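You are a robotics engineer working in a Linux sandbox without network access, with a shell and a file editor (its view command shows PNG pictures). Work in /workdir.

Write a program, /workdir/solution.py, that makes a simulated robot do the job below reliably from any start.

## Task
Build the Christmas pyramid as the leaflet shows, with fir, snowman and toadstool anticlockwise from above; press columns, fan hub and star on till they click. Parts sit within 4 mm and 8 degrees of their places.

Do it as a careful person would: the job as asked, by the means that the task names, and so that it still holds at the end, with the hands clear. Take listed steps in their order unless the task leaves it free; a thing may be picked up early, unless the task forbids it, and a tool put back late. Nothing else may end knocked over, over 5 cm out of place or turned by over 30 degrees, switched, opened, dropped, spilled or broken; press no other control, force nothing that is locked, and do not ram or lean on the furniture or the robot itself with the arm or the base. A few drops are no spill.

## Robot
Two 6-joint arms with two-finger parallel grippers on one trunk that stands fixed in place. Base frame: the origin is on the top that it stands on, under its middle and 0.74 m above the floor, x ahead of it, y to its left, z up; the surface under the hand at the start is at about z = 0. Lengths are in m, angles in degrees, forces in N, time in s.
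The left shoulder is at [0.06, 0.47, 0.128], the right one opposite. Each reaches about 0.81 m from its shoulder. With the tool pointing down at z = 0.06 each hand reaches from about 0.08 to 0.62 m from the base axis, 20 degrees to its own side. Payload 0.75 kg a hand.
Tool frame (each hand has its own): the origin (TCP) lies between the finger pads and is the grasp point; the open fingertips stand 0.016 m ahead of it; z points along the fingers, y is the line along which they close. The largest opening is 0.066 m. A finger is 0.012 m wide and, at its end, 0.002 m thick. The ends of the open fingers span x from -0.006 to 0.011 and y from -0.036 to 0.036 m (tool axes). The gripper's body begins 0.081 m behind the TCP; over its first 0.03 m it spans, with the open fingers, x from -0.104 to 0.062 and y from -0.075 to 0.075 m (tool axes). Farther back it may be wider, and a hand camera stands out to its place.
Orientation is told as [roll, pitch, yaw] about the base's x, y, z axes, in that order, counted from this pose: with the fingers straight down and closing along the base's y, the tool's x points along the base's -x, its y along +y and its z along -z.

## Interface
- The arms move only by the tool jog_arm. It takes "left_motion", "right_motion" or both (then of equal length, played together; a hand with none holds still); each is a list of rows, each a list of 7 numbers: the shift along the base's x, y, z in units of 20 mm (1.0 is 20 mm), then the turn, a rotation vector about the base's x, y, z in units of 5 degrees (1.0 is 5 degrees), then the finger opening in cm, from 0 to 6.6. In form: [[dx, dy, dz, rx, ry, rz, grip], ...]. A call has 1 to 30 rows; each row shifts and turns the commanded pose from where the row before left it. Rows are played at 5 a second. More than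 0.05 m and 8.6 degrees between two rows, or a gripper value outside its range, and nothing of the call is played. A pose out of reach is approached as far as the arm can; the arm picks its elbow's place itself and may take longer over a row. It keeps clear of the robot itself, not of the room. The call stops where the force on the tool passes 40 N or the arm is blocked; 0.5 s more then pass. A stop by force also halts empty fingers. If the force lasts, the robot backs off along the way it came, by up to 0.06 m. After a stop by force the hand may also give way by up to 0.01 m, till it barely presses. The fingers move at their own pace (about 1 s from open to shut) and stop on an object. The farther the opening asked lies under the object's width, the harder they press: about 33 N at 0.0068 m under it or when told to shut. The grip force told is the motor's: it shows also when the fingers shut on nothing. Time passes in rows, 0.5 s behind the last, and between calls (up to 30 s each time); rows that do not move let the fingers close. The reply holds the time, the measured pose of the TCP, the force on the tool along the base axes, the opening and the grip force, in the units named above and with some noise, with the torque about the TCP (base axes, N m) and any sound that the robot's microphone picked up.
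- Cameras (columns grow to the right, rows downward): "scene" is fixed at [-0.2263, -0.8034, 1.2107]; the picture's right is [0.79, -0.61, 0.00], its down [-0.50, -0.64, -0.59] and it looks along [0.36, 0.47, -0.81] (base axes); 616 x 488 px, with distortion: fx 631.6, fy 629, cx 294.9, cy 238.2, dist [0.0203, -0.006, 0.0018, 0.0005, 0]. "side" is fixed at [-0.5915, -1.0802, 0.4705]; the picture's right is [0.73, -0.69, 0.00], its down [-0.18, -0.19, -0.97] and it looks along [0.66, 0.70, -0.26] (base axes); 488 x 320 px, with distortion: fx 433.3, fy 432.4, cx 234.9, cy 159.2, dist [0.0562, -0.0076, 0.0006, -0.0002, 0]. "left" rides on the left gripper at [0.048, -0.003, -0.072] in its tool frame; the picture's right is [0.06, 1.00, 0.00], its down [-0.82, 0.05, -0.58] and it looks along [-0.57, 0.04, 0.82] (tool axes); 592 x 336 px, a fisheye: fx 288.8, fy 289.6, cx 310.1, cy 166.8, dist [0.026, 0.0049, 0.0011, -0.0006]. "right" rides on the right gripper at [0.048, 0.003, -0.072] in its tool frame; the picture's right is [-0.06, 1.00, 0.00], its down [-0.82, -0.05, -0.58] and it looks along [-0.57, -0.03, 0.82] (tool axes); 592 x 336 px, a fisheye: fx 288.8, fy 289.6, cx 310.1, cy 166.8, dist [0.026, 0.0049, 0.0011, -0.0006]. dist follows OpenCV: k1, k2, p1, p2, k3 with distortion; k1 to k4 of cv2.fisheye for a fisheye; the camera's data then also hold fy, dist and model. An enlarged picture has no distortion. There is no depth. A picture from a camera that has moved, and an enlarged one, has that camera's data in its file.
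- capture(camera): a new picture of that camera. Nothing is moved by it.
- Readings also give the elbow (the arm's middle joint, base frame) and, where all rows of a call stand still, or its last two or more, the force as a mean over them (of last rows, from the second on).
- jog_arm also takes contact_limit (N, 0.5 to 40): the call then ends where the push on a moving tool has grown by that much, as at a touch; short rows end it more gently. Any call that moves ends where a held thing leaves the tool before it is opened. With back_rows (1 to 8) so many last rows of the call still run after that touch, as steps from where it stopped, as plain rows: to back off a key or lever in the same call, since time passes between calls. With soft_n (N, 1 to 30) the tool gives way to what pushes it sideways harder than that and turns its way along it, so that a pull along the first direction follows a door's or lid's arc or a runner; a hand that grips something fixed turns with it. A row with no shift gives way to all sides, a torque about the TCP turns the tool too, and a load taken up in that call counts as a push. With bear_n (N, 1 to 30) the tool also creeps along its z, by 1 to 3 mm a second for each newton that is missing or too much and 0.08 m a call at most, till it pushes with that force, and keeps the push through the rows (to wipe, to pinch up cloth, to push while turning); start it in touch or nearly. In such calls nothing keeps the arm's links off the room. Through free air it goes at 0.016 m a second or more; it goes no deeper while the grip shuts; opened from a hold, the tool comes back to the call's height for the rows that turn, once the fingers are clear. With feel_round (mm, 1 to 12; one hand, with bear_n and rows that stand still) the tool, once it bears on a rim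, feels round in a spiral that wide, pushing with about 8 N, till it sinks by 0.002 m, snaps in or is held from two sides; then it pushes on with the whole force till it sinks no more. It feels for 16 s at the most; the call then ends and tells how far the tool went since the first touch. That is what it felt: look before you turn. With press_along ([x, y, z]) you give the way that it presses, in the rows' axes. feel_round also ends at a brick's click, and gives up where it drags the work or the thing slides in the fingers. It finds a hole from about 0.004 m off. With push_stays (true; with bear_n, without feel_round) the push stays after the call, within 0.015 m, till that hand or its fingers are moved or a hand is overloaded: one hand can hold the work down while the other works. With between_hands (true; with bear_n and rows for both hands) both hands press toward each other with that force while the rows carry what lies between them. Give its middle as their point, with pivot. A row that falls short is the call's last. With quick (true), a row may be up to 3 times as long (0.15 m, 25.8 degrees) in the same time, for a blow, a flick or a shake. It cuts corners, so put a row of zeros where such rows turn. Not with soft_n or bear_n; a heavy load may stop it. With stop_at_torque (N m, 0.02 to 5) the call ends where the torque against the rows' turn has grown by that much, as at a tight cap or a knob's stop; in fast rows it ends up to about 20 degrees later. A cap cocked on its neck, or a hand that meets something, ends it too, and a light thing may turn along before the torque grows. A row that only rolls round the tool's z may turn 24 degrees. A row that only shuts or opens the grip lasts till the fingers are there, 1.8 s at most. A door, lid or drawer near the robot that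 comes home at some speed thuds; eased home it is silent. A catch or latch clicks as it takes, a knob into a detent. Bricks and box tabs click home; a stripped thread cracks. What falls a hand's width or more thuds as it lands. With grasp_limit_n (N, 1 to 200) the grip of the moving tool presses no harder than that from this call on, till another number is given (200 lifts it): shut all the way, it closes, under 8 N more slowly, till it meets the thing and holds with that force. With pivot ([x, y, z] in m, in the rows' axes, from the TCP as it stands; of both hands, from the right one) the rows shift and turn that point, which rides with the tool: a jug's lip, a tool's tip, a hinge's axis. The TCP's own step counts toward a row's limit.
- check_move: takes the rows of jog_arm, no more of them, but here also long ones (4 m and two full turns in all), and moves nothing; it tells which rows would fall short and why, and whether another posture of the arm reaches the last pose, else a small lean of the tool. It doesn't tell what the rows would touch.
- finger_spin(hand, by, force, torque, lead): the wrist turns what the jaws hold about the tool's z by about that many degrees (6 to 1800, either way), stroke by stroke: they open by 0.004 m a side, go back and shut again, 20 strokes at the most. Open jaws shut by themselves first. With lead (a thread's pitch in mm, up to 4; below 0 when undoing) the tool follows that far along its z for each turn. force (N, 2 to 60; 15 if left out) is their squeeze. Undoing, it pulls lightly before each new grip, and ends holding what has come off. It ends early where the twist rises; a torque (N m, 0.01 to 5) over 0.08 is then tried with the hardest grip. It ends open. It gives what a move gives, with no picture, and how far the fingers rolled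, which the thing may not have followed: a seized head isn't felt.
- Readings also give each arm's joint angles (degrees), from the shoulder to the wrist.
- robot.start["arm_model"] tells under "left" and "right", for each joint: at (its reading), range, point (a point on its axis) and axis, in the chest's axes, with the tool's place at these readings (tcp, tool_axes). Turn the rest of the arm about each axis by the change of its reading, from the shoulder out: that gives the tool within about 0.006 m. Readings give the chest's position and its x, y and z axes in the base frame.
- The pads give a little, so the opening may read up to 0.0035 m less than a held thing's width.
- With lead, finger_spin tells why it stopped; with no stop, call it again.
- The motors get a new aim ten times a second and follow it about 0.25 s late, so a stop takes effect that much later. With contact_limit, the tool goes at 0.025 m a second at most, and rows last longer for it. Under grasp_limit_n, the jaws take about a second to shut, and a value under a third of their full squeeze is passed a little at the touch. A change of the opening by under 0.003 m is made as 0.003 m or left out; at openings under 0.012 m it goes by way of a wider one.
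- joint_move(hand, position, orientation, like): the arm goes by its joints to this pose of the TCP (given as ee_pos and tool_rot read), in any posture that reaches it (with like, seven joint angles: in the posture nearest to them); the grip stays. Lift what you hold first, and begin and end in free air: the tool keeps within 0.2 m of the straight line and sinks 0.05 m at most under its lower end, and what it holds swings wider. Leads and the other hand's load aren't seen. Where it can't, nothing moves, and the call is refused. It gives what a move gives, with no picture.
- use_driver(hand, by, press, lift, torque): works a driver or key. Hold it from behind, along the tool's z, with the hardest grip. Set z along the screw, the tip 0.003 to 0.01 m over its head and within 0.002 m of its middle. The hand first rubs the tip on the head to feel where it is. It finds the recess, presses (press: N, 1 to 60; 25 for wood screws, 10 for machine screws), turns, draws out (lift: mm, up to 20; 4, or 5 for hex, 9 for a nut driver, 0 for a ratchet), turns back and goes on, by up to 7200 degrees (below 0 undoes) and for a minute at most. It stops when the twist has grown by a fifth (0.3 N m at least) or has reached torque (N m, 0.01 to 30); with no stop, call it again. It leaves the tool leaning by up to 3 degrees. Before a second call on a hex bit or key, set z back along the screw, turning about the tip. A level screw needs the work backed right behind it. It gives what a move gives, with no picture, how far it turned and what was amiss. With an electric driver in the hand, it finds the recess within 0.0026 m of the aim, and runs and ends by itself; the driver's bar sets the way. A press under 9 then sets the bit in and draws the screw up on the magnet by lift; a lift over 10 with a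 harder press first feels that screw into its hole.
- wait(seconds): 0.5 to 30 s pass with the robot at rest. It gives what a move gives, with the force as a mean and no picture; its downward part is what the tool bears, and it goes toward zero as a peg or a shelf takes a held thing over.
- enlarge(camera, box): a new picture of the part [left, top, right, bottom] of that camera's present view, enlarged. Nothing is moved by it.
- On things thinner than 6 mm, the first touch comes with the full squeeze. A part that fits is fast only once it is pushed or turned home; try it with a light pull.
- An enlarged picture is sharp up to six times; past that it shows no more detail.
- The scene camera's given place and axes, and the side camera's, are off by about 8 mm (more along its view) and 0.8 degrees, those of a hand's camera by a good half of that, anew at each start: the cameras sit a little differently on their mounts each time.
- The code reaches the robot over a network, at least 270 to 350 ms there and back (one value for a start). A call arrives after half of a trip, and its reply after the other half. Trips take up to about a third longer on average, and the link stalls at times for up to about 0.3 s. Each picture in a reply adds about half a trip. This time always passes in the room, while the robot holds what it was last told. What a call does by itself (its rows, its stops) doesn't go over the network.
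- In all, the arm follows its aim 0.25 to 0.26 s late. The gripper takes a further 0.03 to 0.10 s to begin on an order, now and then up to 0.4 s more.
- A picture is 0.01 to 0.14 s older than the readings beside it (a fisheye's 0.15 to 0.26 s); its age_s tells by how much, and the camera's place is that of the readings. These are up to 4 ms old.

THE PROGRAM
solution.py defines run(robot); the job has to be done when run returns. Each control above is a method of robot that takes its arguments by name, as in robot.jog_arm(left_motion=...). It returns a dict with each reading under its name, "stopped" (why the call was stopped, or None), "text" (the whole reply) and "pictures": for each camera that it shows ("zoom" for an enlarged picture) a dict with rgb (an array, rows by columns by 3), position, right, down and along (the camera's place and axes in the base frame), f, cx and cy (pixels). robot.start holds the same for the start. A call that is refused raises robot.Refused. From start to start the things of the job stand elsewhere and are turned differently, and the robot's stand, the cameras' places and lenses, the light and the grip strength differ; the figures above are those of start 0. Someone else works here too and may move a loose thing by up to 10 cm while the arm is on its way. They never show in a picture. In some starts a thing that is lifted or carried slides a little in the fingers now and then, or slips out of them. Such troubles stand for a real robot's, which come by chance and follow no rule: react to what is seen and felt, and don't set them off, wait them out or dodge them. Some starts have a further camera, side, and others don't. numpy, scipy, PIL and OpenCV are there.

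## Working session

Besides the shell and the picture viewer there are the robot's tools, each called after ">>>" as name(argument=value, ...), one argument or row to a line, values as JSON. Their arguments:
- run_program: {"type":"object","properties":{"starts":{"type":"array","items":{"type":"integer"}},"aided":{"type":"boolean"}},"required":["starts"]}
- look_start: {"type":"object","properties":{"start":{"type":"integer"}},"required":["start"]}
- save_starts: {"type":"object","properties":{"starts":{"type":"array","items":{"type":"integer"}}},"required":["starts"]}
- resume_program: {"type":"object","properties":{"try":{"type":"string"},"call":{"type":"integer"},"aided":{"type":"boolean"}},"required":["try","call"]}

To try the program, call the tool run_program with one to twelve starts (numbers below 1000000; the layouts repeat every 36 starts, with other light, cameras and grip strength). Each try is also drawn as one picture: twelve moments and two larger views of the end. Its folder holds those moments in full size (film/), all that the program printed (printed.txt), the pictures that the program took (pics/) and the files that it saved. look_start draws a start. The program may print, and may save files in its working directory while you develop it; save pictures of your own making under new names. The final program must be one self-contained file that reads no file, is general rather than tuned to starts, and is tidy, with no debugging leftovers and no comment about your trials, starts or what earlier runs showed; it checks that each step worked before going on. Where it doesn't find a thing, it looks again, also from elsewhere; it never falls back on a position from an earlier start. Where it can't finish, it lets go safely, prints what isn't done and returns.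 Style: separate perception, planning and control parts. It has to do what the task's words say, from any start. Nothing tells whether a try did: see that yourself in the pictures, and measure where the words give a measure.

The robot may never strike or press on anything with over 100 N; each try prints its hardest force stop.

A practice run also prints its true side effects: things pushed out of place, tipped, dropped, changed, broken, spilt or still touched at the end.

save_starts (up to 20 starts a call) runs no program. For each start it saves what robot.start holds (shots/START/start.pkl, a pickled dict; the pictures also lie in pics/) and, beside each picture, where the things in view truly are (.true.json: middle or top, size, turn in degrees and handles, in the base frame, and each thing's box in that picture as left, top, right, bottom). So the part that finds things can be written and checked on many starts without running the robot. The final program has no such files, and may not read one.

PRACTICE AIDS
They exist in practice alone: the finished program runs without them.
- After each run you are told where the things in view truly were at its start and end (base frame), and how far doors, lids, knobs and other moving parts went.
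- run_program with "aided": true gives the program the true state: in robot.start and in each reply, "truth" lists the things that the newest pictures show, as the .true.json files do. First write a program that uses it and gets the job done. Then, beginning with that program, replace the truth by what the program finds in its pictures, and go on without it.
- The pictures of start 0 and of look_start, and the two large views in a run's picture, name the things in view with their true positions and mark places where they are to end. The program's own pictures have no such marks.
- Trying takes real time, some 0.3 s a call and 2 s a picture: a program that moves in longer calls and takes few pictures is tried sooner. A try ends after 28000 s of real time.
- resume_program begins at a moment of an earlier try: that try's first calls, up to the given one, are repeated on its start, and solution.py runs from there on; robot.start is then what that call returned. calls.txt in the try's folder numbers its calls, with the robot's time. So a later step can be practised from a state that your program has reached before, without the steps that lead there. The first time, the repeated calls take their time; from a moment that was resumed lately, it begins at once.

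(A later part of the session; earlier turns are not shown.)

```bash
cd /workdir; cat src/90_job.py
```

```text
# ----------------------------------------------------------------------------
# The job
# ----------------------------------------------------------------------------

class Seat:
    """A place for a part on a holder: how deep the two engage, and how deep a part goes unpressed."""

    def __init__(self, kind, holder, place, depth, clicks=False, yaw=0.0):
        self.kind, self.holder, self.offset = kind, holder, upright(np.array(place) * MM, yaw)
        self.depth, self.clicks, self.fast, self.part = depth * MM, clicks, False, None
        self.snug = self.depth - 4 * MM if clicks else 3 * MM
        self.rise = self.depth + 0.022

    @property
    def pose(self):
        return self.holder.part.pose @ self.offset

    def spin_to(self, pose):
        """Take on the turn of a part at this pose, as far as the seat leaves that free."""
        self.offset = spun_to_suit(self.offset, self.kind, inverse(self.holder.part.pose) @ pose)

    def occupant(self, views, things):
        """The part that these views show at the seat, or None."""
        others = [thing for thing in things if thing is not self.part]
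        fit = settle(views, self.kind, self.pose, others, spread(0.7 * MM, 4, 6, 5 * MM), 5 * MM)
        trace(f"occupant {self.kind.name} q{fit.quality:.2f} n{fit.count} {fit.count and twist_between(self.pose, fit.pose) / TW}", 0, views[-1], self.kind, fit.pose if fit.count else self.pose)  # dev
        return Thing(self.kind, fit.pose, fit.quality) if fit.quality > 0.45 else None

    def holds_home(self, part):
        off = twist_between(self.pose, part.pose)
        return self.fast if self.clicks else norm(off[:3]) < 2.8 * MM and norm(off[3:5]) < 5.5 * DEG


def leaflet_steps(base):
    """The seats of each step of the leaflet, from the turntable to the star."""
    ground = Seat(BASE, None, (0, 0, 0), 0)
    ground.part = base
    turntable = Seat(TURNTABLE, ground, (0, 0, 28.1), 17)
    hub = Seat(HUB, turntable, (0, 0, 120), 15, clicks=True)
    return [[turntable],
            [Seat(kind, turntable, at, 10) for kind, at in zip((FIR, SNOWMAN, TOADSTOOL), thirds(34, 7.2))],
            [Seat(COLUMN, ground, at, 12.5, clicks=True) for at in thirds(68.5, 24.3)],
            [Seat(TAPER, ground, at, 15.7) for at in thirds(83.41, 24.3, 60 * DEG)],
            [Seat(YOKE, ground, (0, 0, 129.1), 34)],
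            [hub],
            [Seat(VANE, hub, polar(19.3, k * 60 * DEG, 21), 16, yaw=k * 60 * DEG) for k in range(6)],
            [Seat(STAR, hub, (0, 0, 21), 9.8, clicks=True)]]


Goal = namedtuple("Goal", "seat pose turn")


class Job:
    """Works through the leaflet, and takes stock after every setback."""

    MOST_MOVES, MOST_SETBACKS = 90, 16

    def __init__(self, robot):
        self.bench = Bench(robot)
        self.steps, self.handling = None, None
        self.early_moves, self.way_is_clear = 6, False

    @property
    def step(self):
        """The first step of the leaflet that is not complete."""
        return next((step for step in self.steps if any(seat.part is None for seat in step)), [])

    def goals(self, seat):
        """The poses in which a part may be set on a seat."""
        pose = seat.pose
        if seat.kind in (TURNTABLE, HUB):
            towards = self.bench.arms[seat.kind is TURNTABLE].chain.shoulder - pose[:3, 3]
            return [upright(pose[:3, 3], np.arctan2(towards[1], towards[0]))]
        return list(pose @ turns_about_z(np.arange(12) * 15 * DEG if seat.kind is STAR else [0]))

    def holds(self, kind, poses, rise, without=(), close=True):
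        """For each arm, the ways to hold a part at these poses."""
        focus = [apply(pose, GRIPS[kind][0].point) for pose in poses] if close else ()
        return [Holds(arm, kind, poses, [self.bench.space(arm, without, focus)] * len(poses), rise)
                for arm in self.bench.arms]

    def endings(self, seats, without):
        """The goals on these seats, also with the fan turned first, and each arm's ways to reach them."""
        kind, rotor = seats[0].kind, self.bench.rotor
        can_turn = kind is VANE and seats[0].holder.part.fitted and not without
        goals, spaces = [], []
        for turn in np.array([0, 20, -20, 40, -40, 60, -60]) * DEG if can_turn else [0]:
            if turn:
                rotor.move_to(rotor.pose @ upright((0, 0, 0), turn))
            more = [Goal(seat, pose, turn) for seat in seats for pose in self.goals(seat)]
            focus = [apply(goal.pose, GRIPS[kind][0].point) for goal in more]
            goals += more
            spaces += [[self.bench.space(arm, without, focus) for arm in self.bench.arms]] * len(more)
            if turn:
                rotor.move_to(rotor.pose @ upright((0, 0, 0), -turn))
        ends = [Holds(arm, kind, [goal.pose for goal in goals], own, seats[0].rise).bar_rough()
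                for arm, own in zip(self.bench.arms, zip(*spaces))]
        for end in ends:
            end.costs += np.array([2.5 + abs(goal.turn) if goal.turn else 0 for goal in goals])[:, None, None]
        return goals, ends

    def plan(self, seats):
        """The best next leg, with its part and its goal: a seat, or a stop on the table."""
        kind, bench = seats[0].kind, self.bench
        astray = [part for part in bench.loose(kind) if norm((part.middle - bench.base.middle)[:2]) < 0.1][:1]
        goals, ends = self.endings(seats, astray)
        starts = {part: self.holds(kind, [part.pose], lift_of(kind), [part]) for part in astray or bench.loose(kind)}
        plans, stops = [], {}
        for pauses, part in product(range(3), starts):
            if min([plan[0] for plan in plans], default=np.inf) > 10 * pauses or not pauses:
                if pauses == 1:
                    poses = stopping_poses(part, bench.things, bench.stand)
                    stops[part] = poses, self.holds(kind, poses, LIFT, [part], close=False)
                leg = first_leg(starts[part], *[stops[part][1] for _ in range(pauses)], ends)
                if leg:
                    goal = Goal(None, stops[part][0][leg.goal], 0) if pauses else goals[leg.goal]
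                    plans.append((leg.cost + 5 * pauses, part, leg, goal))
        if not plans:
            raise Setback(f"no {kind.name} can be brought to its place")
        return min(plans, key=lambda plan: plan[0])[1:]

    @contextmanager
    def rehearsal(self, step):
        """Pretend for a while that all steps before this one are done."""
        empty = [seat for earlier in self.steps[:self.steps.index(step)] for seat in earlier if seat.part is None]
        for seat in empty:
            self.fill(seat, Thing(seat.kind, seat.pose))
        yield
        for seat in empty[::-1]:
            self.clear(seat)

    def plan_ahead(self):
        """A leg to a better spot for a vane or star that could not be taken from beside the pyramid, or None."""
        bench = self.bench
        for step in self.steps[max(len(self.steps) - 2, self.steps.index(self.step) + 1):]:
            kind, gone = step[0].kind, [thing for thing in bench.things[2:] if thing.kind in GRIPS]
            gone = [thing for thing in gone if thing not in bench.base.family]
            with self.rehearsal(step):
                _, ends = self.endings(step, gone)
            for part in bench.loose(kind):
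                with self.rehearsal(self.steps[-1]):
                    direct = first_leg(self.holds(kind, [part.pose], LIFT, gone), ends)
                    if direct and direct.cost < 9:
                        continue
                    poses = stopping_poses(part, bench.things, bench.stand)
                    stops = self.holds(kind, poses, LIFT, [part], close=False)
                leg = first_leg(self.holds(kind, [part.pose], LIFT, [part]), stops, ends)
                if leg and not (direct and direct.cost < leg.cost + 2):
                    return part, leg, Goal(None, poses[leg.goal], 0)
        return None

    def next_move(self):
        """The part to take next, with its leg and its goal."""
        seats = [seat for seat in self.step if seat.part is None]
        if self.steps.index(self.step) >= 2 and self.early_moves and not self.way_is_clear:
            move = self.plan_ahead()
            if move:
                self.early_moves -= 1
                return move
            self.way_is_clear = True
        if seats[0].kind is not VANE:
            seats = [max(seats, key=lambda seat: norm(seat.pose[:3, 3] - self.bench.arms[1].chain.shoulder))]
        return self.plan(seats)

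    def turn_fan(self, hub, angle):
        rotor = self.bench.rotor
        angles, plans = angle * np.array([1, 0.75, 0.5, 0.3]), []
        for vane in hub.fitted:
            poses = rotor.pose @ turns_about_z(angles) @ inverse(rotor.pose) @ vane.pose
            ends = [end.bar_rough() for end in self.holds(VANE, poses, 0.0, rotor.family)]
            for end in ends:
                end.costs += np.array([0, 4, 8, 12])[:, None, None]
            leg = first_leg(self.holds(VANE, [vane.pose], 0.0, [vane]), ends)
            plans += [(leg, vane)] if leg else []
        if not plans:
            raise Setback("the fan cannot be turned")
        leg, vane = min(plans, key=lambda plan: plan[0].cost)
        trace(f"== turn fan {angle / DEG:.0f} by {angles[leg.goal] / DEG:.0f} {desc(leg)}", 0)  # dev
        self.handling = Handling(self.bench, vane, leg)
        self.handling.swing(rotor, angles[leg.goal])
        self.handling = None
        if not self.bench.confirm(hub, self.bench.look_at(hub)):
            raise Setback("the fan is not as it was left")

    def advance(self):
        """Bring one part to a seat of the present step, or nearer to it."""
        part, leg, goal = self.next_move()
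        if goal.turn:
            self.turn_fan(goal.seat.holder.part, goal.turn)
            return
        trace(f"== {part.kind.name} {desc(leg)} {'' if goal.seat else 'stop'} at {part.pose[:3, 3] * 1e3}", 0)  # dev
        self.handling = Handling(self.bench, part, leg)
        self.handling.take()
        if goal.seat is None:
            self.handling.put_down(goal.pose)
            self.handling = None
        else:
            self.handling.fit(goal.seat)
            self.inspect(part, goal.seat)

    def fill(self, seat, part):
        seat.spin_to(part.pose)
        part.pose, seat.part = seat.pose, part
        seat.holder.part.fitted.append(part)
        self.bench.things += [] if part in self.bench.things else [part]

    def clear(self, seat):
        seat.holder.part.fitted.remove(seat.part)
        self.bench.things.remove(seat.part)
        seat.part = None

    def inspect(self, part, seat):
        """Look whether a part that was let go is home in its seat, and where the pyramid now stands."""
        self.fill(seat, part)
        views = []
        try:
            for _ in range(3):
                views.append(self.bench.look_at(part, views))
                self.bench.confirm(seat.holder.part, views[-1])
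                seen = seat.occupant(views, self.bench.things)
                if seen and seat.holds_home(seen):
                    seat.spin_to(seen.pose)
                    part.pose, self.handling = seat.pose, None
                    return
            raise Setback(f"the {part.kind.name} is not seen to be home")
        except Setback:
            if not seat.fast:
                seat.holder.part.fitted.remove(part)
                seat.part = None
            raise

    def review(self, step, views):
        """See anew which seats of a step are filled; returns the parts that sit there but are not home."""
        bench, holder = self.bench, step[0].holder.part
        close = []
        for _ in range(2):
            close.append(bench.look_at(holder, close))
            bench.confirm(holder, close[-1])
        for seat in step:
            if seat.part and not seat.fast:
                self.clear(seat)
        if step[0].kind is FIR:
            def filled(pose):
                holder.move_to(pose)
                return sum(seat.occupant(close, bench.base.family) is not None for seat in step)

            holder.move_to(max(holder.pose @ turns_about_z(holder.kind.turns), key=filled))
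        astray = []
        for seat in [seat for seat in step if seat.part is None]:
            seen = seat.occupant(views + close, bench.base.family)
            if seen and seat.holds_home(seen):
                self.fill(seat, seen)
            elif seen:
                astray.append(seen)
        return astray

    def list_parts(self, views, astray=()):
        """Find the loose parts, looking from more sides while some are missing."""
        for slant in np.array([42, 14]) * DEG:
            if self.bench.list_loose(views, astray):
                return
            views = self.bench.survey_anew(slant) + views
        self.bench.list_loose(views, astray)

    def set_aside(self):
        """Put the part that is still in a hand down on a free spot of the table."""
        handling, bench = self.handling, self.bench
        bench.floor = 0.0
        bench.take_turn(handling.arm)
        handling.part.pose = handling.arm.tool @ handling.arm.load.pose
        poses = stopping_poses(handling.part, bench.things, bench.stand)
        leg = leg_down(Holds(handling.arm, handling.kind, poses, [bench.space(handling.arm)] * len(poses), LIFT),
                       handling.leg.grip)
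        if leg is None:
            raise Setback(f"there is no spot to put the {handling.kind.name} down")
        trace(f"== set aside {handling.kind.name} {desc(leg)}", 0)  # dev
        handling.leg = leg
        handling.put_down(poses[leg.goal])

    def withdraw(self):
        """Break off what a hand was doing, and take it out of the way."""
        arm = self.bench.working
        if self.handling:
            self.handling.break_off()
        if arm:
            self.bench.park(arm)
        for arm in self.bench.arms:
            if not arm.in_charge:
                arm.take_over()

    def prepare(self):
        views = self.bench.get_ready()
        self.steps = leaflet_steps(self.bench.base)
        self.list_parts(views)

    def recover(self):
        self.withdraw()
        views = self.bench.survey_anew(SURVEY_SLANT)
        self.list_parts(views, self.review(self.step, views) if self.step else [])
        if self.handling and self.handling.arm.load:
            self.set_aside()
        self.handling, self.way_is_clear = None, False

    def run(self):
        setbacks, troubled = 0, False
        for _ in range(self.MOST_MOVES):
            try:
                checkpoint(self, troubled)  # dev
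                if self.steps is None:
                    self.prepare()
                elif troubled:
                    self.recover()
                elif self.step:
                    self.advance()
                else:
                    break
                troubled = False
            except Setback as setback:
                trace(f"!! {setback} | {self.bench.working and self.bench.working.reply['text'][:260]!r}", -1)  # dev
                setbacks, troubled = setbacks + 1, True
                if setbacks > self.MOST_SETBACKS:
                    break
        self.finish()

    def finish(self):
        """Leave the hands empty and clear, and tell what is not done."""
        for last_step in ([self.set_aside] if self.handling and self.handling.arm.load else []) + [self.withdraw]:
            try:
                last_step()
            except Setback as setback:
                print(f"While stopping: {setback}.")
        undone = [seat.kind.name for step in self.steps or [] for seat in step if seat.part is None]
        if self.steps is None or undone:
            print("Not fitted:", ", ".join(undone) or "any part")
        else:
            print("The pyramid is built.")
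```

```bash
cd /workdir; cat src/80_handling.py
```

```text
# ----------------------------------------------------------------------------
# Control: taking a part up, and fitting it
# ----------------------------------------------------------------------------

LIFT = 0.03
HOVER = 2 * MM


def lift_of(kind):
    return LIFT + 0.012 * (kind is YOKE)


def keep_sliding(space, hand, way):
    """The way with its start set aside a little, so that no joint stands still and sticks on it."""
    moves = way[0] - way[-1]
    lacking = np.maximum(0.55 * DEG - np.abs(moves), 0) * np.where(moves < 0, -1, 1)
    choices = [lacking, lacking * [-1, 1, 1, 1, 1, 1]]
    aside = max(choices, key=lambda aside: space.clearance(hand, way[0] + aside))
    return way + np.linspace(1, 0, len(way))[:, None] * aside


def spun_to_suit(goal, kind, pose):
    """The goal pose of a part, turned as its symmetry allows to come near another pose."""
    turn = heading(inverse(goal) @ pose)
    step = 2 * np.pi / (kind.folds or 1e6) if kind in (YOKE, VANE) or goal[2, 2] < 0.9 else 1e-6
    return goal @ upright((0, 0, 0), np.round(turn / step) * step)


class Handling:
    """One arm bringing one part along a planned leg."""

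    def __init__(self, bench, part, leg):
        self.bench, self.part, self.leg, self.arm, self.kind = bench, part, leg, leg.arm, part.kind
        self.in_part = inverse(part.pose) @ leg.pick

    def others(self):
        return [thing for thing in self.bench.things if thing is not self.part]

    def see_part(self, views, guess, prior, reach):
        """Fit the part near a guess; where that fails, slide the guess over the last picture first."""
        scenery = bodies_near(self.others(), self.kind, guess)
        fit = fit_body(views, self.kind.meshes, guess, prior, scenery, reach)
        if fit.quality < 0.65:
            start, _ = slide_to_match(views[-1], self.kind.meshes, guess, 4 * reach, scenery)
            other = fit_body(views, self.kind.meshes, start, prior / 4, scenery, reach)
            fit = other if other.quality > fit.quality + 0.05 else fit
        trace(f"see {self.kind.name} q{fit.quality:.2f} n{fit.count} {fit.count and twist_between(guess, fit.pose) / TW}", 1, views[-1], self.kind, fit.pose if fit.count else guess, scenery)  # dev
        if fit.quality < 0.42:
            raise Setback(f"the {self.kind.name} is not where it was")
        return fit.pose

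    def go_to(self, tool):
        joints = self.arm.chain.solve(tool)
        if self.arm.chain.leeway(joints) < 0 or not self.arm.move(self.bench.space(self.arm), joints):
            raise Setback(f"the {self.arm.side} arm finds no way with the {self.kind.name}")

    def straddle(self):
        """Look at the part from close by and put the open fingers round it."""
        arm, part, grip = self.arm, self.part, self.leg.grip
        self.bench.take_turn(arm)
        arm.opening = grip.wide
        self.go_to(backed(self.leg.pick))
        spot = apply(self.leg.pick, grip.pad)
        views = [arm.shoot(spot)]
        tilt = 0.3 if part.pose[2, 2] > 0.999 else 3
        part.move_to(self.see_part(views, part.pose, spread(4 * MM, tilt, 6, 1.2 * MM), 5 * MM))
        space = self.bench.space(arm, [part], [spot])
        for _ in range(2):
            tool = part.pose @ self.in_part
            way = arm.chain.line(backed(tool), tool)
            if norm(tool[:3, 3] - self.leg.pick[:3, 3]) > 0.015 or arm.chain.leeway(way).min() < 0:
                raise Setback(f"the {self.kind.name} has been moved")
            arm.land(keep_sliding(space, grip.hand, way), grip.pad, np.array([2.2, 2.2, 1.6]) * MM, 3, 0.009)
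            views = views[:1] + [arm.shoot(spot)]
            part.move_to(self.see_part(views, part.pose, spread(3 * MM, tilt, 4), 3 * MM))
            miss = apply(inverse(arm.tool) @ part.pose @ self.in_part, grip.pad) - grip.pad
            trace(f"pad miss {miss * 1e3}", 1)  # dev
            if norm(miss) < 3.5 * MM:
                return miss
        raise Setback(f"the fingers do not get round the {self.kind.name}")

    def take(self):
        arm, part = self.arm, self.part
        miss = self.straddle()
        held = shifted(inverse(arm.tool) @ part.pose, -EY * miss[1])
        arm.set_fingers(0.0)
        self.check_hold()
        self.bench.things.remove(part)
        arm.load = Thing(self.kind, held)
        arm.glide(raised(arm.tool, lift_of(self.kind)), 0.008)
        self.check_hold()

    @property
    def holding(self):
        return -(8 if self.leg.grip.rough else 5) * MM < self.arm.gap - self.leg.grip.width < 3 * MM

    def check_hold(self):
        trace(f"gap {self.arm.gap * 1e3:.1f} of {self.leg.grip.width * 1e3:.1f} force {self.arm.reading('finger_force')}", 2)  # dev
        if not self.holding:
            raise Setback(f"the {self.kind.name} is not between the fingers")

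    def break_off(self):
        """After a setback, lift a part that is still held, or else open the fingers."""
        arm = self.arm
        arm.shunned += [tool for tool in (self.leg.pick, self.leg.place) if tool is not None]
        arm.play([arm.command] * 3)
        if arm.load and arm.gap > 4 * MM:
            way = arm.chain.line(arm.tool, raised(arm.tool, lift_of(self.kind)))
            arm.follow(way[:max(2, np.logical_and.accumulate(arm.chain.leeway(way) > 0).sum())], 0.008)
        else:
            arm.load = None
            arm.set_fingers(min(WIDEST, max(self.leg.grip.wide, arm.gap + 6 * MM)))

    def see_in_hand(self, point):
        """Take a picture, and from it learn how the part sits between the fingers."""
        view = self.arm.shoot(point)
        guess = view.tool @ self.arm.load.pose
        prior = spread_about(guess, backed(view.tool, -0.009), np.array([1.2, 0.6, 1.2]) * MM, (2, 4, 3))
        self.arm.load.pose = inverse(view.tool) @ self.see_part([view], guess, prior, 4 * MM)
        return view

    def tool_for(self, goal):
        held = self.arm.load.pose
        return spun_to_suit(goal, self.kind, self.leg.place @ held) @ inverse(held)

    def let_go(self):
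        arm = self.arm
        arm.ease()
        self.part.pose = arm.tool @ arm.load.pose
        self.bench.things.append(self.part)
        arm.load = None
        arm.set_fingers(self.leg.grip.wide)
        arm.glide(backed(arm.tool), 0.012)

    def put_down(self, goal):
        """Stand or lay the part on the table."""
        self.go_to(raised(self.leg.place, LIFT))
        self.check_hold()
        with suppress(Setback):
            self.see_in_hand(goal[:3, 3])
        tool = self.leg.place if self.leg.grip.rough else self.tool_for(goal)
        if self.bench.space(self.arm).clearance(Hand(self.leg.grip.wide), self.arm.chain.solve(tool)) < 0:
            tool = self.leg.place
        self.arm.glide(raised(tool, -lowest(self.kind, tool @ self.arm.load.pose) - 2 * MM), 0.005)
        self.let_go()
        self.part.pose = shifted(spun_to_suit(goal, self.kind, self.part.pose),
                                 (self.part.pose - goal)[:3, 3] * [1, 1, 0])

    def swing(self, rotor, angle):
        """Turn the fan by one of its vanes, held loosely between the fingers."""
        arm, grip = self.arm, self.leg.grip
        self.straddle()
        arm.set_fingers(grip.width + 4 * MM)
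        turns = turns_about_z(np.linspace(0, angle + np.sign(angle) * 3 * DEG, 10))
        way = arm.chain.solve(rotor.pose @ turns @ inverse(rotor.pose) @ arm.tool)
        arm.follow(way[np.logical_and.accumulate(arm.chain.leeway(way) > 0)], 0.014)
        turn = heading(inverse(self.part.pose) @ arm.tool @ inverse(self.in_part)) - np.sign(angle) * 3 * DEG
        rotor.move_to(rotor.pose @ upright((0, 0, 0), turn))
        arm.set_fingers(grip.wide)
        arm.glide(backed(arm.tool), 0.012)

    def height_over(self, goal):
        return (self.arm.tool @ self.arm.load.pose)[2, 3] - goal[2, 3]

    def fit(self, seat):
        """Set the part on or into its seat, and press it home if it clicks."""
        arm, grip = self.arm, self.leg.grip
        self.go_to(raised(self.leg.place, seat.rise))
        arm.clicked = False
        for attempt in range(5):
            self.check_hold()
            view = self.see_in_hand(seat.pose[:3, 3])
            if not self.bench.confirm(seat.holder.part, view, (self.kind.meshes, view.tool @ arm.load.pose)):
                raise Setback("the pyramid is not where it was")
            aside = polar(1.3 * MM, attempt * 120 * DEG) if attempt > 1 else np.zeros(3)
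            tool = shifted(self.tool_for(seat.pose), aside)
            hover = raised(tool, seat.depth + HOVER)
            way = arm.chain.line(raised(hover, 0.013), hover)
            space, home = self.bench.space(arm, focus=[tool[:3, 3]]), arm.chain.solve(tool)
            if arm.chain.leeway(np.vstack([way, home])).min() < 0 or space.clearance(Hand(grip.width), home) < -1 * MM:
                raise Setback(f"the {self.kind.name} sits badly in the fingers")
            tip = apply(arm.load.pose, EZ * self.kind.verts[:, 2].min())
            arm.land(keep_sliding(space, Hand(grip.width), way), tip, np.array([0.8, 0.8, 2.0]) * MM, 5, 0.004)
            if self.sink(seat, tool):
                break
            arm.glide(raised(tool, seat.rise), 0.008)
        else:
            raise Setback(f"the {self.kind.name} does not go into its place")
        if seat.clicks:
            self.press(seat)
            seat.fast = arm.clicked
        seat.spin_to(arm.tool @ arm.load.pose)
        self.let_go()

    def sink(self, seat, tool):
        """Lower the part in short steps for as long as it follows; True if it got well in."""
        for left in np.r_[np.arange(seat.depth - 4.5 * MM, 2 * MM, -6 * MM), -1 * MM]:
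            self.arm.glide(raised(tool, left), 0.003)
            height = self.height_over(seat.pose)
            trace(f"sink to {left * 1e3:.1f}: at {height * 1e3:.1f} off {((self.arm.tool @ self.arm.load.pose) - seat.pose)[:2, 3] * 1e3} F{self.arm.reading('ft_force')} {sounds(self.arm)}", 1)  # dev
            if height > left + 3 * MM:
                self.arm.bear(5)
                height = self.height_over(seat.pose)
                trace(f" bear: at {height * 1e3:.1f} F{self.arm.reading('ft_force')} {sounds(self.arm)}", 1)  # dev
                if height > left + 3 * MM:
                    return height < seat.snug
        return True

    def press(self, seat):
        """Push harder and harder till the part clicks."""
        for push in (12, 18, 23, 28, 33, 37):
            if self.arm.clicked or self.height_over(seat.pose) < -8 * MM:
                return
            try:
                self.arm.bear(push)
            except Setback:
                return
            trace(f" press {push}: at {self.height_over(seat.pose) * 1e3:.1f} off {((self.arm.tool @ self.arm.load.pose) - seat.pose)[:2, 3] * 1e3} F{self.arm.reading('ft_force')} {sounds(self.arm)}", 1)  # dev
```

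```bash
cd /workdir; cat src/00_head.py src/60_grips.py src/70_arm.py
```

```text
"""Builds the Christmas pyramid with two arms, in the order of the leaflet."""

import copy
from collections import namedtuple
from contextlib import contextmanager, suppress
from functools import cached_property
from itertools import product

import cv2
import numpy as np
from scipy.spatial import ConvexHull
from scipy.spatial.distance import cdist
from scipy.spatial.transform import Rotation


# ----------------------------------------------------------------------------
# Planning: how to hold a part, and by which way to bring it to its place
# ----------------------------------------------------------------------------

PAD_X, TIP_Z = 3.8 * MM, 16.3 * MM
EYE_IN_TOOL = np.array([0.048, 0, -0.072])
STANDOFF = 0.06


class Grip:
    """The tool's pose in a part's frame, with the openings before, in and after the hold."""

    def __init__(self, point, closing, along, width, bite, cost, rough):
        axes = np.c_[np.cross(closing, along), closing, along]
        self.pad = np.array([PAD_X, 0, TIP_Z - bite])
        self.pose = frame(axes, point - axes @ self.pad)
        seen_from_above = np.exp(-(angle_between(apply(self.pose, EYE_IN_TOOL) - point, EZ) / (24 * DEG)) ** 2)
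        self.point, self.width, self.cost, self.rough = point, width, cost + 1.5 * seen_from_above, rough
        self.wide = min(WIDEST, width + (8 if rough else 11) * MM)
        self.hand = Hand(self.wide)

    def suits(self, kind):
        """Whether the hand, shut on the part, touches it with the pads alone."""
        points = apply(inverse(self.pose), kind.fine)
        pads = points[:, 2] > -12 * MM
        distances = Hand(self.width).distances(points)
        return distances[pads].min() > -0.4 * MM and distances[~pads].min(initial=1) > 0.5 * MM


def pinches(point, width, bite, cost=0.0, closings=(EY,), down=-EZ, rough=False):
    """Grips on one spot (mm) at all tilts; the fingertips reach past that spot by the bite.

    A rough grip is good for moving a part on the table, but not for fitting it."""
    return [Grip(np.array(point) * MM, closing, rot(closing * tilt) @ down, width * MM, bite * MM,
                 cost + 0.8 * tilt ** 2, rough)
            for closing in closings for tilt in np.arange(-90, 91, 10) * DEG if not rough or abs(tilt) < 45 * DEG]


def rough_pinches(kind, point, roll, cost, axis=EX, across=EY):
    """Grips across a part that lies on the table, rolled about its long axis, as wide as the part is there."""
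    closing, rest = rot(axis * roll * DEG) @ across, kind.rests[0]
    near = kind.fine / MM - point
    width = 2 * (near[np.abs(near @ axis) < 8] @ closing).max()
    lean = abs(rest[2, :3] @ closing)
    bite = min(6.0, (apply(rest, np.array(point) * MM)[2] / MM - 2 - (width / 2 + 6) * lean) / np.sqrt(1 - lean ** 2))
    down = unit(closing * (rest[2, :3] @ closing) - rest[2, :3])
    return pinches(point, width, bite, cost, (closing, -closing), down, rough=True)


GRIPS = {kind: [grip for grip in grips if grip.suits(kind)] for kind, grips in {
    TURNTABLE: pinches((0, 0, 80), 12.9, 9) + pinches((0, 0, 58), 12.9, 9, 0.3),
    FIR: pinches((0, 0, 26.8), 21.8, 8),
    SNOWMAN: pinches((0, 0, 48), 13.8, 4) + pinches((0, 0, 40), 21.7, 9, 0.5),
    TOADSTOOL: pinches((0, 0, 26.6), 28, 8),
    COLUMN: pinches((0, 0, 98), 19.8, 9) + pinches((0, 0, 47.6), 18.1, 9, 1.0),
    TAPER: pinches((0, 0, 48), 13.7, 9) + pinches((0, 0, 36), 13.7, 6, 0.5),
    YOKE: pinches((26, 0, 7.5), 13.2, 3.5, 0, (EY, -EY)) + pinches((42, 0, 7.5), 13.2, 3.5, 0.5, (EY, -EY)),
    HUB: pinches((0, 0, 12), 57.3, 7),
    VANE: pinches((10, 0, 8.5), 9.8, 4, 0, (EY, -EY)) + pinches((15, 0, 7), 9.8, 5, 0.3, (EY, -EY))
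    + rough_pinches(VANE, (42, 0, 6), 33, 1.5) + rough_pinches(VANE, (58, 0, 6), 35, 2.5)
    + rough_pinches(VANE, (15, 0, 6), 40, 3.0) + rough_pinches(VANE, (15, 0, 6), 18, 2.0)
    + pinches((13.25, -2.5, 9.5), 36.5, 1.5, 3.0, (EX, -EX), rot(EX * 30 * DEG) @ -EZ, rough=True),
    STAR: pinches((0, 0, 8.5), 17.9, 4, 0, (EX,)) + pinches((0, 0, 21.5), 22.2, -0.7, 0.5, (EX,))
    + pinches((0, 0, 33.7), 10, 9, 1.0)
    + [grip for roll, cost in ((-31, 5), (-23, 3), (9, 3), (17, 5))
       for grip in rough_pinches(STAR, (0, 0, 7), roll, cost, EZ, EX)],
}.items()}


def backed(tool, distance=STANDOFF):
    """Tool poses drawn back along their own axis."""
    return tool @ frame(None, EZ * -distance)


def raised(tool, height):
    return frame(None, EZ * height) @ tool


def strain(chain, joints):
    """How ill postures suit fine work; infinite where they cannot be taken."""
    stretch = np.maximum(62 * DEG - joints[..., 2], 0) / (12 * DEG)
    straight = np.maximum(30 * DEG - joints[..., 4], 0) / (12 * DEG)
    twist = joints[..., 3] / (70 * DEG)
    return np.where(chain.leeway(joints) > 6 * DEG, stretch ** 2 + straight ** 2 + twist ** 2, np.inf)


class Holds:
    """All ways for one arm to hold a part at some poses; their room is checked only on demand."""

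    def __init__(self, arm, kind, poses, spaces, rise):
        self.arm, self.spaces, self.rise, chain = arm, spaces, rise, arm.chain
        spins = turns_about_z(np.arange(0, 360 / kind.folds, 15) * DEG if kind in (TURNTABLE, HUB) else [0])
        self.grips = GRIPS[kind] * len(spins)
        in_part = np.array([spin @ grip.pose for spin in spins for grip in GRIPS[kind]])
        self.tools = np.array(poses)[:, None, None] @ turns_about_z(kind.turns) @ in_part[:, None]
        self.costs = strain(chain, chain.solve(self.tools)) + np.array([[grip.cost] for grip in self.grips]) / 2
        for other in (backed(self.tools), raised(self.tools, rise)):
            self.costs += 0.2 * strain(chain, chain.solve(other))
        for tool in arm.shunned:
            apart = (self.tools - tool)[..., :3, :] / [0.6, 0.6, 0.6, 0.04]
            self.costs += 5 * np.exp(-np.sum(apart ** 2, (-2, -1)))
        if not kind.folds:
            self.costs += (self.tools[..., 2, 1] / 0.2) ** 2
        for number, grip in enumerate(self.grips):
            hand, tools = grip.hand, self.tools[:, number]
            heights = tools[..., 2, :3] @ hand.corners.T + tools[..., 2, 3:] - np.repeat(hand.slack, 8)
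            self.costs[:, number][heights.min(-1) < 1.2 * MM] = np.inf
        self.checked = np.zeros(self.costs.shape, bool)

    def bar_rough(self):
        self.costs[:, [grip.rough for grip in self.grips]] = np.inf
        return self

    @property
    def least(self):
        return self.costs.min(2)

    def tool(self, pose, grip):
        return self.tools[pose, grip, self.costs[pose, grip].argmin()]

    def settled(self, pose, grip):
        """Check the room for the cheapest turn of this hold; True if that was known already."""
        index = pose, grip, self.costs[pose, grip].argmin()
        if self.checked[index]:
            return True
        self.checked[index] = True
        tool, hand, room = self.tools[index], self.grips[grip].hand, np.inf
        for other, extra in ((tool, 0), (backed(tool), 4 * MM), (raised(tool, self.rise), 0),
                             (backed(tool, STANDOFF / 2), 0), (raised(tool, self.rise / 2), 0)):
            room = min(room, self.spaces[pose].clearance(hand, self.arm.chain.solve(other)) - extra)
            if room < 1 * MM:
                break
        self.costs[index] += np.inf if room < 1 * MM else (max(7 * MM - room, 0) / (4 * MM)) ** 2
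        return False


Leg = namedtuple("Leg", "arm grip pick place goal cost")


def first_leg(*layers):
    """The first leg of the cheapest way from a start, by way of any stops, to one of the ends; or None.

    Each layer lists both arms' holds at its poses. A leg keeps its arm and its grip."""
    for _ in range(5000):
        tables = [np.array([holds.least for holds in layer]) for layer in layers]
        onward = [np.zeros(tables[-1].shape[1])]
        for here, there in zip(tables[-2::-1], tables[::-1]):
            onward.insert(0, (here + (there + onward[0][:, None]).min(1, keepdims=True)).min((0, 2)))
        if np.isinf(onward[0][0]):
            break
        way, pose = [], 0
        for number in range(len(layers) - 1):
            costs = tables[number][:, pose, None] + tables[number + 1] + onward[number + 1][:, None]
            side, goal, grip = np.unravel_index(costs.argmin(), costs.shape)
            way += [(layers[number][side], pose, grip), (layers[number + 1][side], goal, grip)]
            pose = goal
        if all(holds.settled(pose, grip) for holds, pose, grip in [way[0]] + way[:0:-1]):
            (start, _, grip), (end, goal, _) = way[:2]
            return Leg(start.arm, start.grips[grip], start.tool(0, grip), end.tool(goal, grip), goal, onward[0][0])
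    return None


def leg_down(stops, grip):
    """The cheapest way to put down a part that is held with this grip, or None."""
    stops.costs[:, [other is not grip for other in stops.grips]] = np.inf
    for _ in range(4000):
        goal, number = np.unravel_index(stops.least.argmin(), stops.least.shape)
        if np.isinf(stops.least[goal, number]):
            break
        if stops.settled(goal, number):
            return Leg(stops.arm, grip, None, stops.tool(goal, number), goal, stops.least[goal, number])
    return None


def stopping_poses(part, things, stand):
    """Poses on free spots of the table where a part can be put down and taken anew."""
    kind = part.kind
    taken = np.vstack([stand[:, :3]] + [apply(thing.pose, thing.kind.coarse) for thing in things if thing is not part])
    spots = np.mgrid[0.14:0.5:0.02, -0.44:0.45:0.02, 0:1].reshape(3, -1).T
    rests = {VANE: VANE.rests[:1], STAR: [STAR.rests[0], np.eye(4)]}.get(kind, [np.eye(4)])
    breadth = np.hypot(*(apply(rests[0], kind.verts) - apply(rests[0], kind.middle))[:, :2].T).max()
    room = np.minimum(cdist(spots[:, :2], taken[:, :2]).min(1) - breadth, 0.07)
    chosen = []
    for wanted in (part.middle, (0.3, 0.25, 0), (0.3, -0.25, 0), (0.22, 0.1, 0), (0.22, -0.1, 0), (0.4, 0.1, 0)):
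        best = np.argmax(4 * room - np.linalg.norm(spots - wanted, axis=1))
        if room[best] > 0.015 and best not in chosen:
            chosen.append(best)
    yaws = np.arange(0, 360, 20) * DEG if kind in (VANE, STAR) else np.arange(0, 120, 20) * DEG if kind.folds else [0.0]
    return [upright(spots[index], yaw) @ shifted(rest, -apply(rest, kind.middle) * [1, 1, 0])
            for index in chosen for rest in rests for yaw in yaws]

# ----------------------------------------------------------------------------
# Control: one arm
# ----------------------------------------------------------------------------

class Setback(Exception):
    """A step did not go as planned; the job takes stock and tries again."""


def tool_pose(position, angles):
    return frame(Rotation.from_euler("xyz", angles, degrees=True).as_matrix() @ TOOL_DOWN, position)


def tool_values(pose):
    """Position and angles of a pose, as finely as the robot keeps them."""
    angles = Rotation.from_matrix(pose[:3, :3] @ TOOL_DOWN).as_euler("xyz", degrees=True)
    return np.round(pose[:3, 3], 4).tolist(), np.round(angles, 1).tolist()


class Arm:
    """An arm with its camera, moved with allowance for its sag, its friction and its calibration."""

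    def __init__(self, robot, side):
        self.robot, self.side, self.reply = robot, side, robot.start
        self.chain = Chain(robot.start["arm_model"][side], np.array(robot.start["chest position"]))
        self.lens = Lens(robot.start["pictures"][side])
        self.calibration = Calibration(self.chain, inverse(self.read_pose) @ told_pose(robot.start["pictures"][side]))
        self.opening, self.load, self.clicked = WIDEST, None, False
        self.command, self.in_charge = self.read_pose, False
        self.tint = np.zeros(3)
        self.shunned = []

    def reading(self, name):
        return self.reply[f"{self.side}_{name}"]

    @property
    def read_pose(self):
        return tool_pose(self.reading("ee_pos"), self.reading("tool_rot"))

    @property
    def joints(self):
        return self.chain.solve(self.read_pose) + self.calibration.offsets

    @property
    def tool(self):
        return self.chain.forward(self.joints)

    @property
    def gap(self):
        return self.reading("finger_gap")

    @property
    def hand(self):
        return Hand(max(self.gap, self.opening), self.load)

    def aim(self, joints, sense=0.0, push=0.0):
        """The pose to ask for so that the joints slide to these angles in this sense, or stay there."""
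        sag, play = self.chain.give(joints, push)
        return self.chain.forward(joints - self.calibration.offsets - sag + sense * play)

    def call(self, control, **arguments):
        """Use one of the robot's controls, and note any click that is heard."""
        try:
            reply = getattr(self.robot, control)(**arguments)
        except self.robot.Refused as refusal:
            raise Setback(f"{control} was refused: {refusal}") from refusal
        self.clicked |= any(sound in reply["text"] for sound in ("snap", "click"))
        return reply

    def take_over(self):
        """Give the robot a command that is known exactly, where the arm stands."""
        position, angles = tool_values(self.aim(self.joints))
        self.reply = self.call("joint_move", hand=self.side, position=position, orientation=angles,
                               like=self.reading("joint angles"))
        self.command, self.in_charge = tool_pose(position, angles), True

    def play(self, aims):
        """Send these poses as rows; a call that is cut short is a setback."""
        rows, ends, last = [], [], self.command
        for aim in aims:
            start, twist = last, twist_between(last, aim)
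            parts = 1 + int(max(norm(twist[:3]) / 0.049, norm(twist[3:]) / DEG / 8.3))
            for part in range(1, parts + 1):
                ends.append(tool_pose(*tool_values(nudged(start, twist * part / parts))))
                step, last = twist_between(last, ends[-1]), ends[-1]
                rows.append(np.r_[step[:3] / 0.02, step[3:] / DEG / 5, self.opening * 100].tolist())
        for first in range(0, len(rows), 30):
            self.reply = self.call("jog_arm", **{self.side + "_motion": rows[first:first + 30]})
            self.command = ends[first:first + 30][-1]
            if self.reply["stopped"] or "out of reach" in self.reply["text"]:
                self.command, self.in_charge = self.read_pose, False
                raise Setback(f"the {self.side} arm was stopped: {self.reply['stopped'] or 'out of reach'}")

    def aims_along(self, waypoints, pace, space=None):
        """Aims that lead the joints through the waypoints at a pace (m a row), slower where it is tight."""
        path = [waypoints[0]]
        for start, end in zip(waypoints, waypoints[1:]):
            path += list(np.linspace(start, end, 2 + int(2 * travel(start, end)))[1:])
        tools = [self.chain.forward(joints) for joints in path]
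        twists = np.array([twist_between(a, b) for a, b in zip(tools, tools[1:])])
        lengths = np.maximum(np.linalg.norm(twists[:, :3], axis=1), 0.3 * np.linalg.norm(twists[:, 3:], axis=1))
        hand = self.hand
        room = np.array([space.clearance(hand, joints) if space else 1.0 for joints in path])
        paces = np.minimum(pace, 0.006 + 0.8 * np.maximum(np.minimum(room[1:], room[:-1]), 0))
        marks = np.r_[0, np.cumsum(lengths / paces + 1e-9)]
        speeds = np.ones(int(marks[-1]) + 3)
        speeds[[0, 1, -2, -1]] = 0.35, 0.75, 0.6, 0.2
        times = np.r_[0, np.cumsum(speeds)] / speeds.sum() * marks[-1]
        path = np.stack([np.interp(times, marks, column) for column in np.transpose(path)], 1)
        senses = np.clip(np.diff(path, axis=0) / np.diff(times)[:, None] / (3 * pace * DEG), -1, 1)
        return [self.aim(joints, sense) for joints, sense in zip(path, np.vstack([senses[:1], senses]))], path[-1]

    def follow(self, waypoints, pace, space=None):
        """Go through the waypoints and come to rest with the joints unstrained."""
        aims, end = self.aims_along(waypoints, pace, space)
        self.play(aims + [aims[-1], self.aim(end)])

    def move(self, space, goal):
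        """Go to a posture by a way that keeps clear; False if there is none."""
        way = space.route(self.hand, self.joints, goal)
        if way is not None:
            self.follow(way, 0.034 if self.load else 0.044, space)
        return way is not None

    def set_fingers(self, opening):
        self.opening = opening
        self.play([self.command])

    def glide(self, goal, pace):
        """Take the tool straight to a pose."""
        way = self.chain.line(self.tool, goal)
        if np.isnan(way).any():
            raise Setback(f"the {self.side} arm is too short")
        self.follow(way, pace)

    def land(self, way, point, tolerance, tries, pace):
        """Run along a way till a point of the tool ends close enough to its aim; returns the miss."""
        bias, goal = np.zeros(6), self.chain.forward(way[-1])
        for attempt in range(tries):
            back, _ = self.aims_along([self.joints, way[0] - bias], 2 * pace)
            aims, end = self.aims_along(way - bias, pace)
            self.play(back + aims + [aims[-1], self.aim(end)])
            miss = apply(self.tool, point) - apply(goal, point)
            trace(f"land {miss * 1e3} j{(self.joints - way[-1]) / DEG}", 2)  # dev
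            if norm(miss / tolerance) < 1 + 0.15 * attempt:
                break
            bias += (self.joints - way[-1]) / (1.2 + 0.6 * attempt)
        return miss

    def bear(self, push):
        """Press straight down with about this force (N) for a moment, then ease off."""
        joints = self.joints
        sense = np.clip((self.chain.solve(raised(self.tool, -MM)) - joints) / (0.05 * DEG), -1, 1)
        self.play([self.aim(joints, sense, push * share) for share in (0.3, 0.6, 0.85, 1, 1)])

    def ease(self):
        self.play([self.aim(self.joints)])

    def shoot(self, point, size=1.0):
        """An enlarged picture of what lies within this size round a point."""
        local = apply(inverse(self.tool @ self.calibration.mount), point)
        half = np.clip(size / 2 / norm(local) * self.lens.focal[0], 40, self.lens.size[1] / 2 - 1)
        middle = np.clip(self.lens.project(local)[0], half, self.lens.size - half)
        box = [int(edge) for edge in (*(middle - half), *(middle + half))]
        picture = self.call("enlarge", camera=self.side, box=box)["pictures"]["zoom"]
        view = View(picture, np.eye(4), self.tint)
        view.side, view.gap = self.side, self.gap
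        view.read_joints = self.chain.solve(told_pose(picture) @ inverse(self.calibration.told_mount))
        return self.locate(view)

    def locate(self, view):
        """Give one of this arm's views the pose that the present calibration implies."""
        view.pose = self.calibration.camera(view.read_joints)
        view.tool = view.pose @ inverse(self.calibration.mount)
        view.riders = finger_bodies(view.tool, view.gap)
        return view
```

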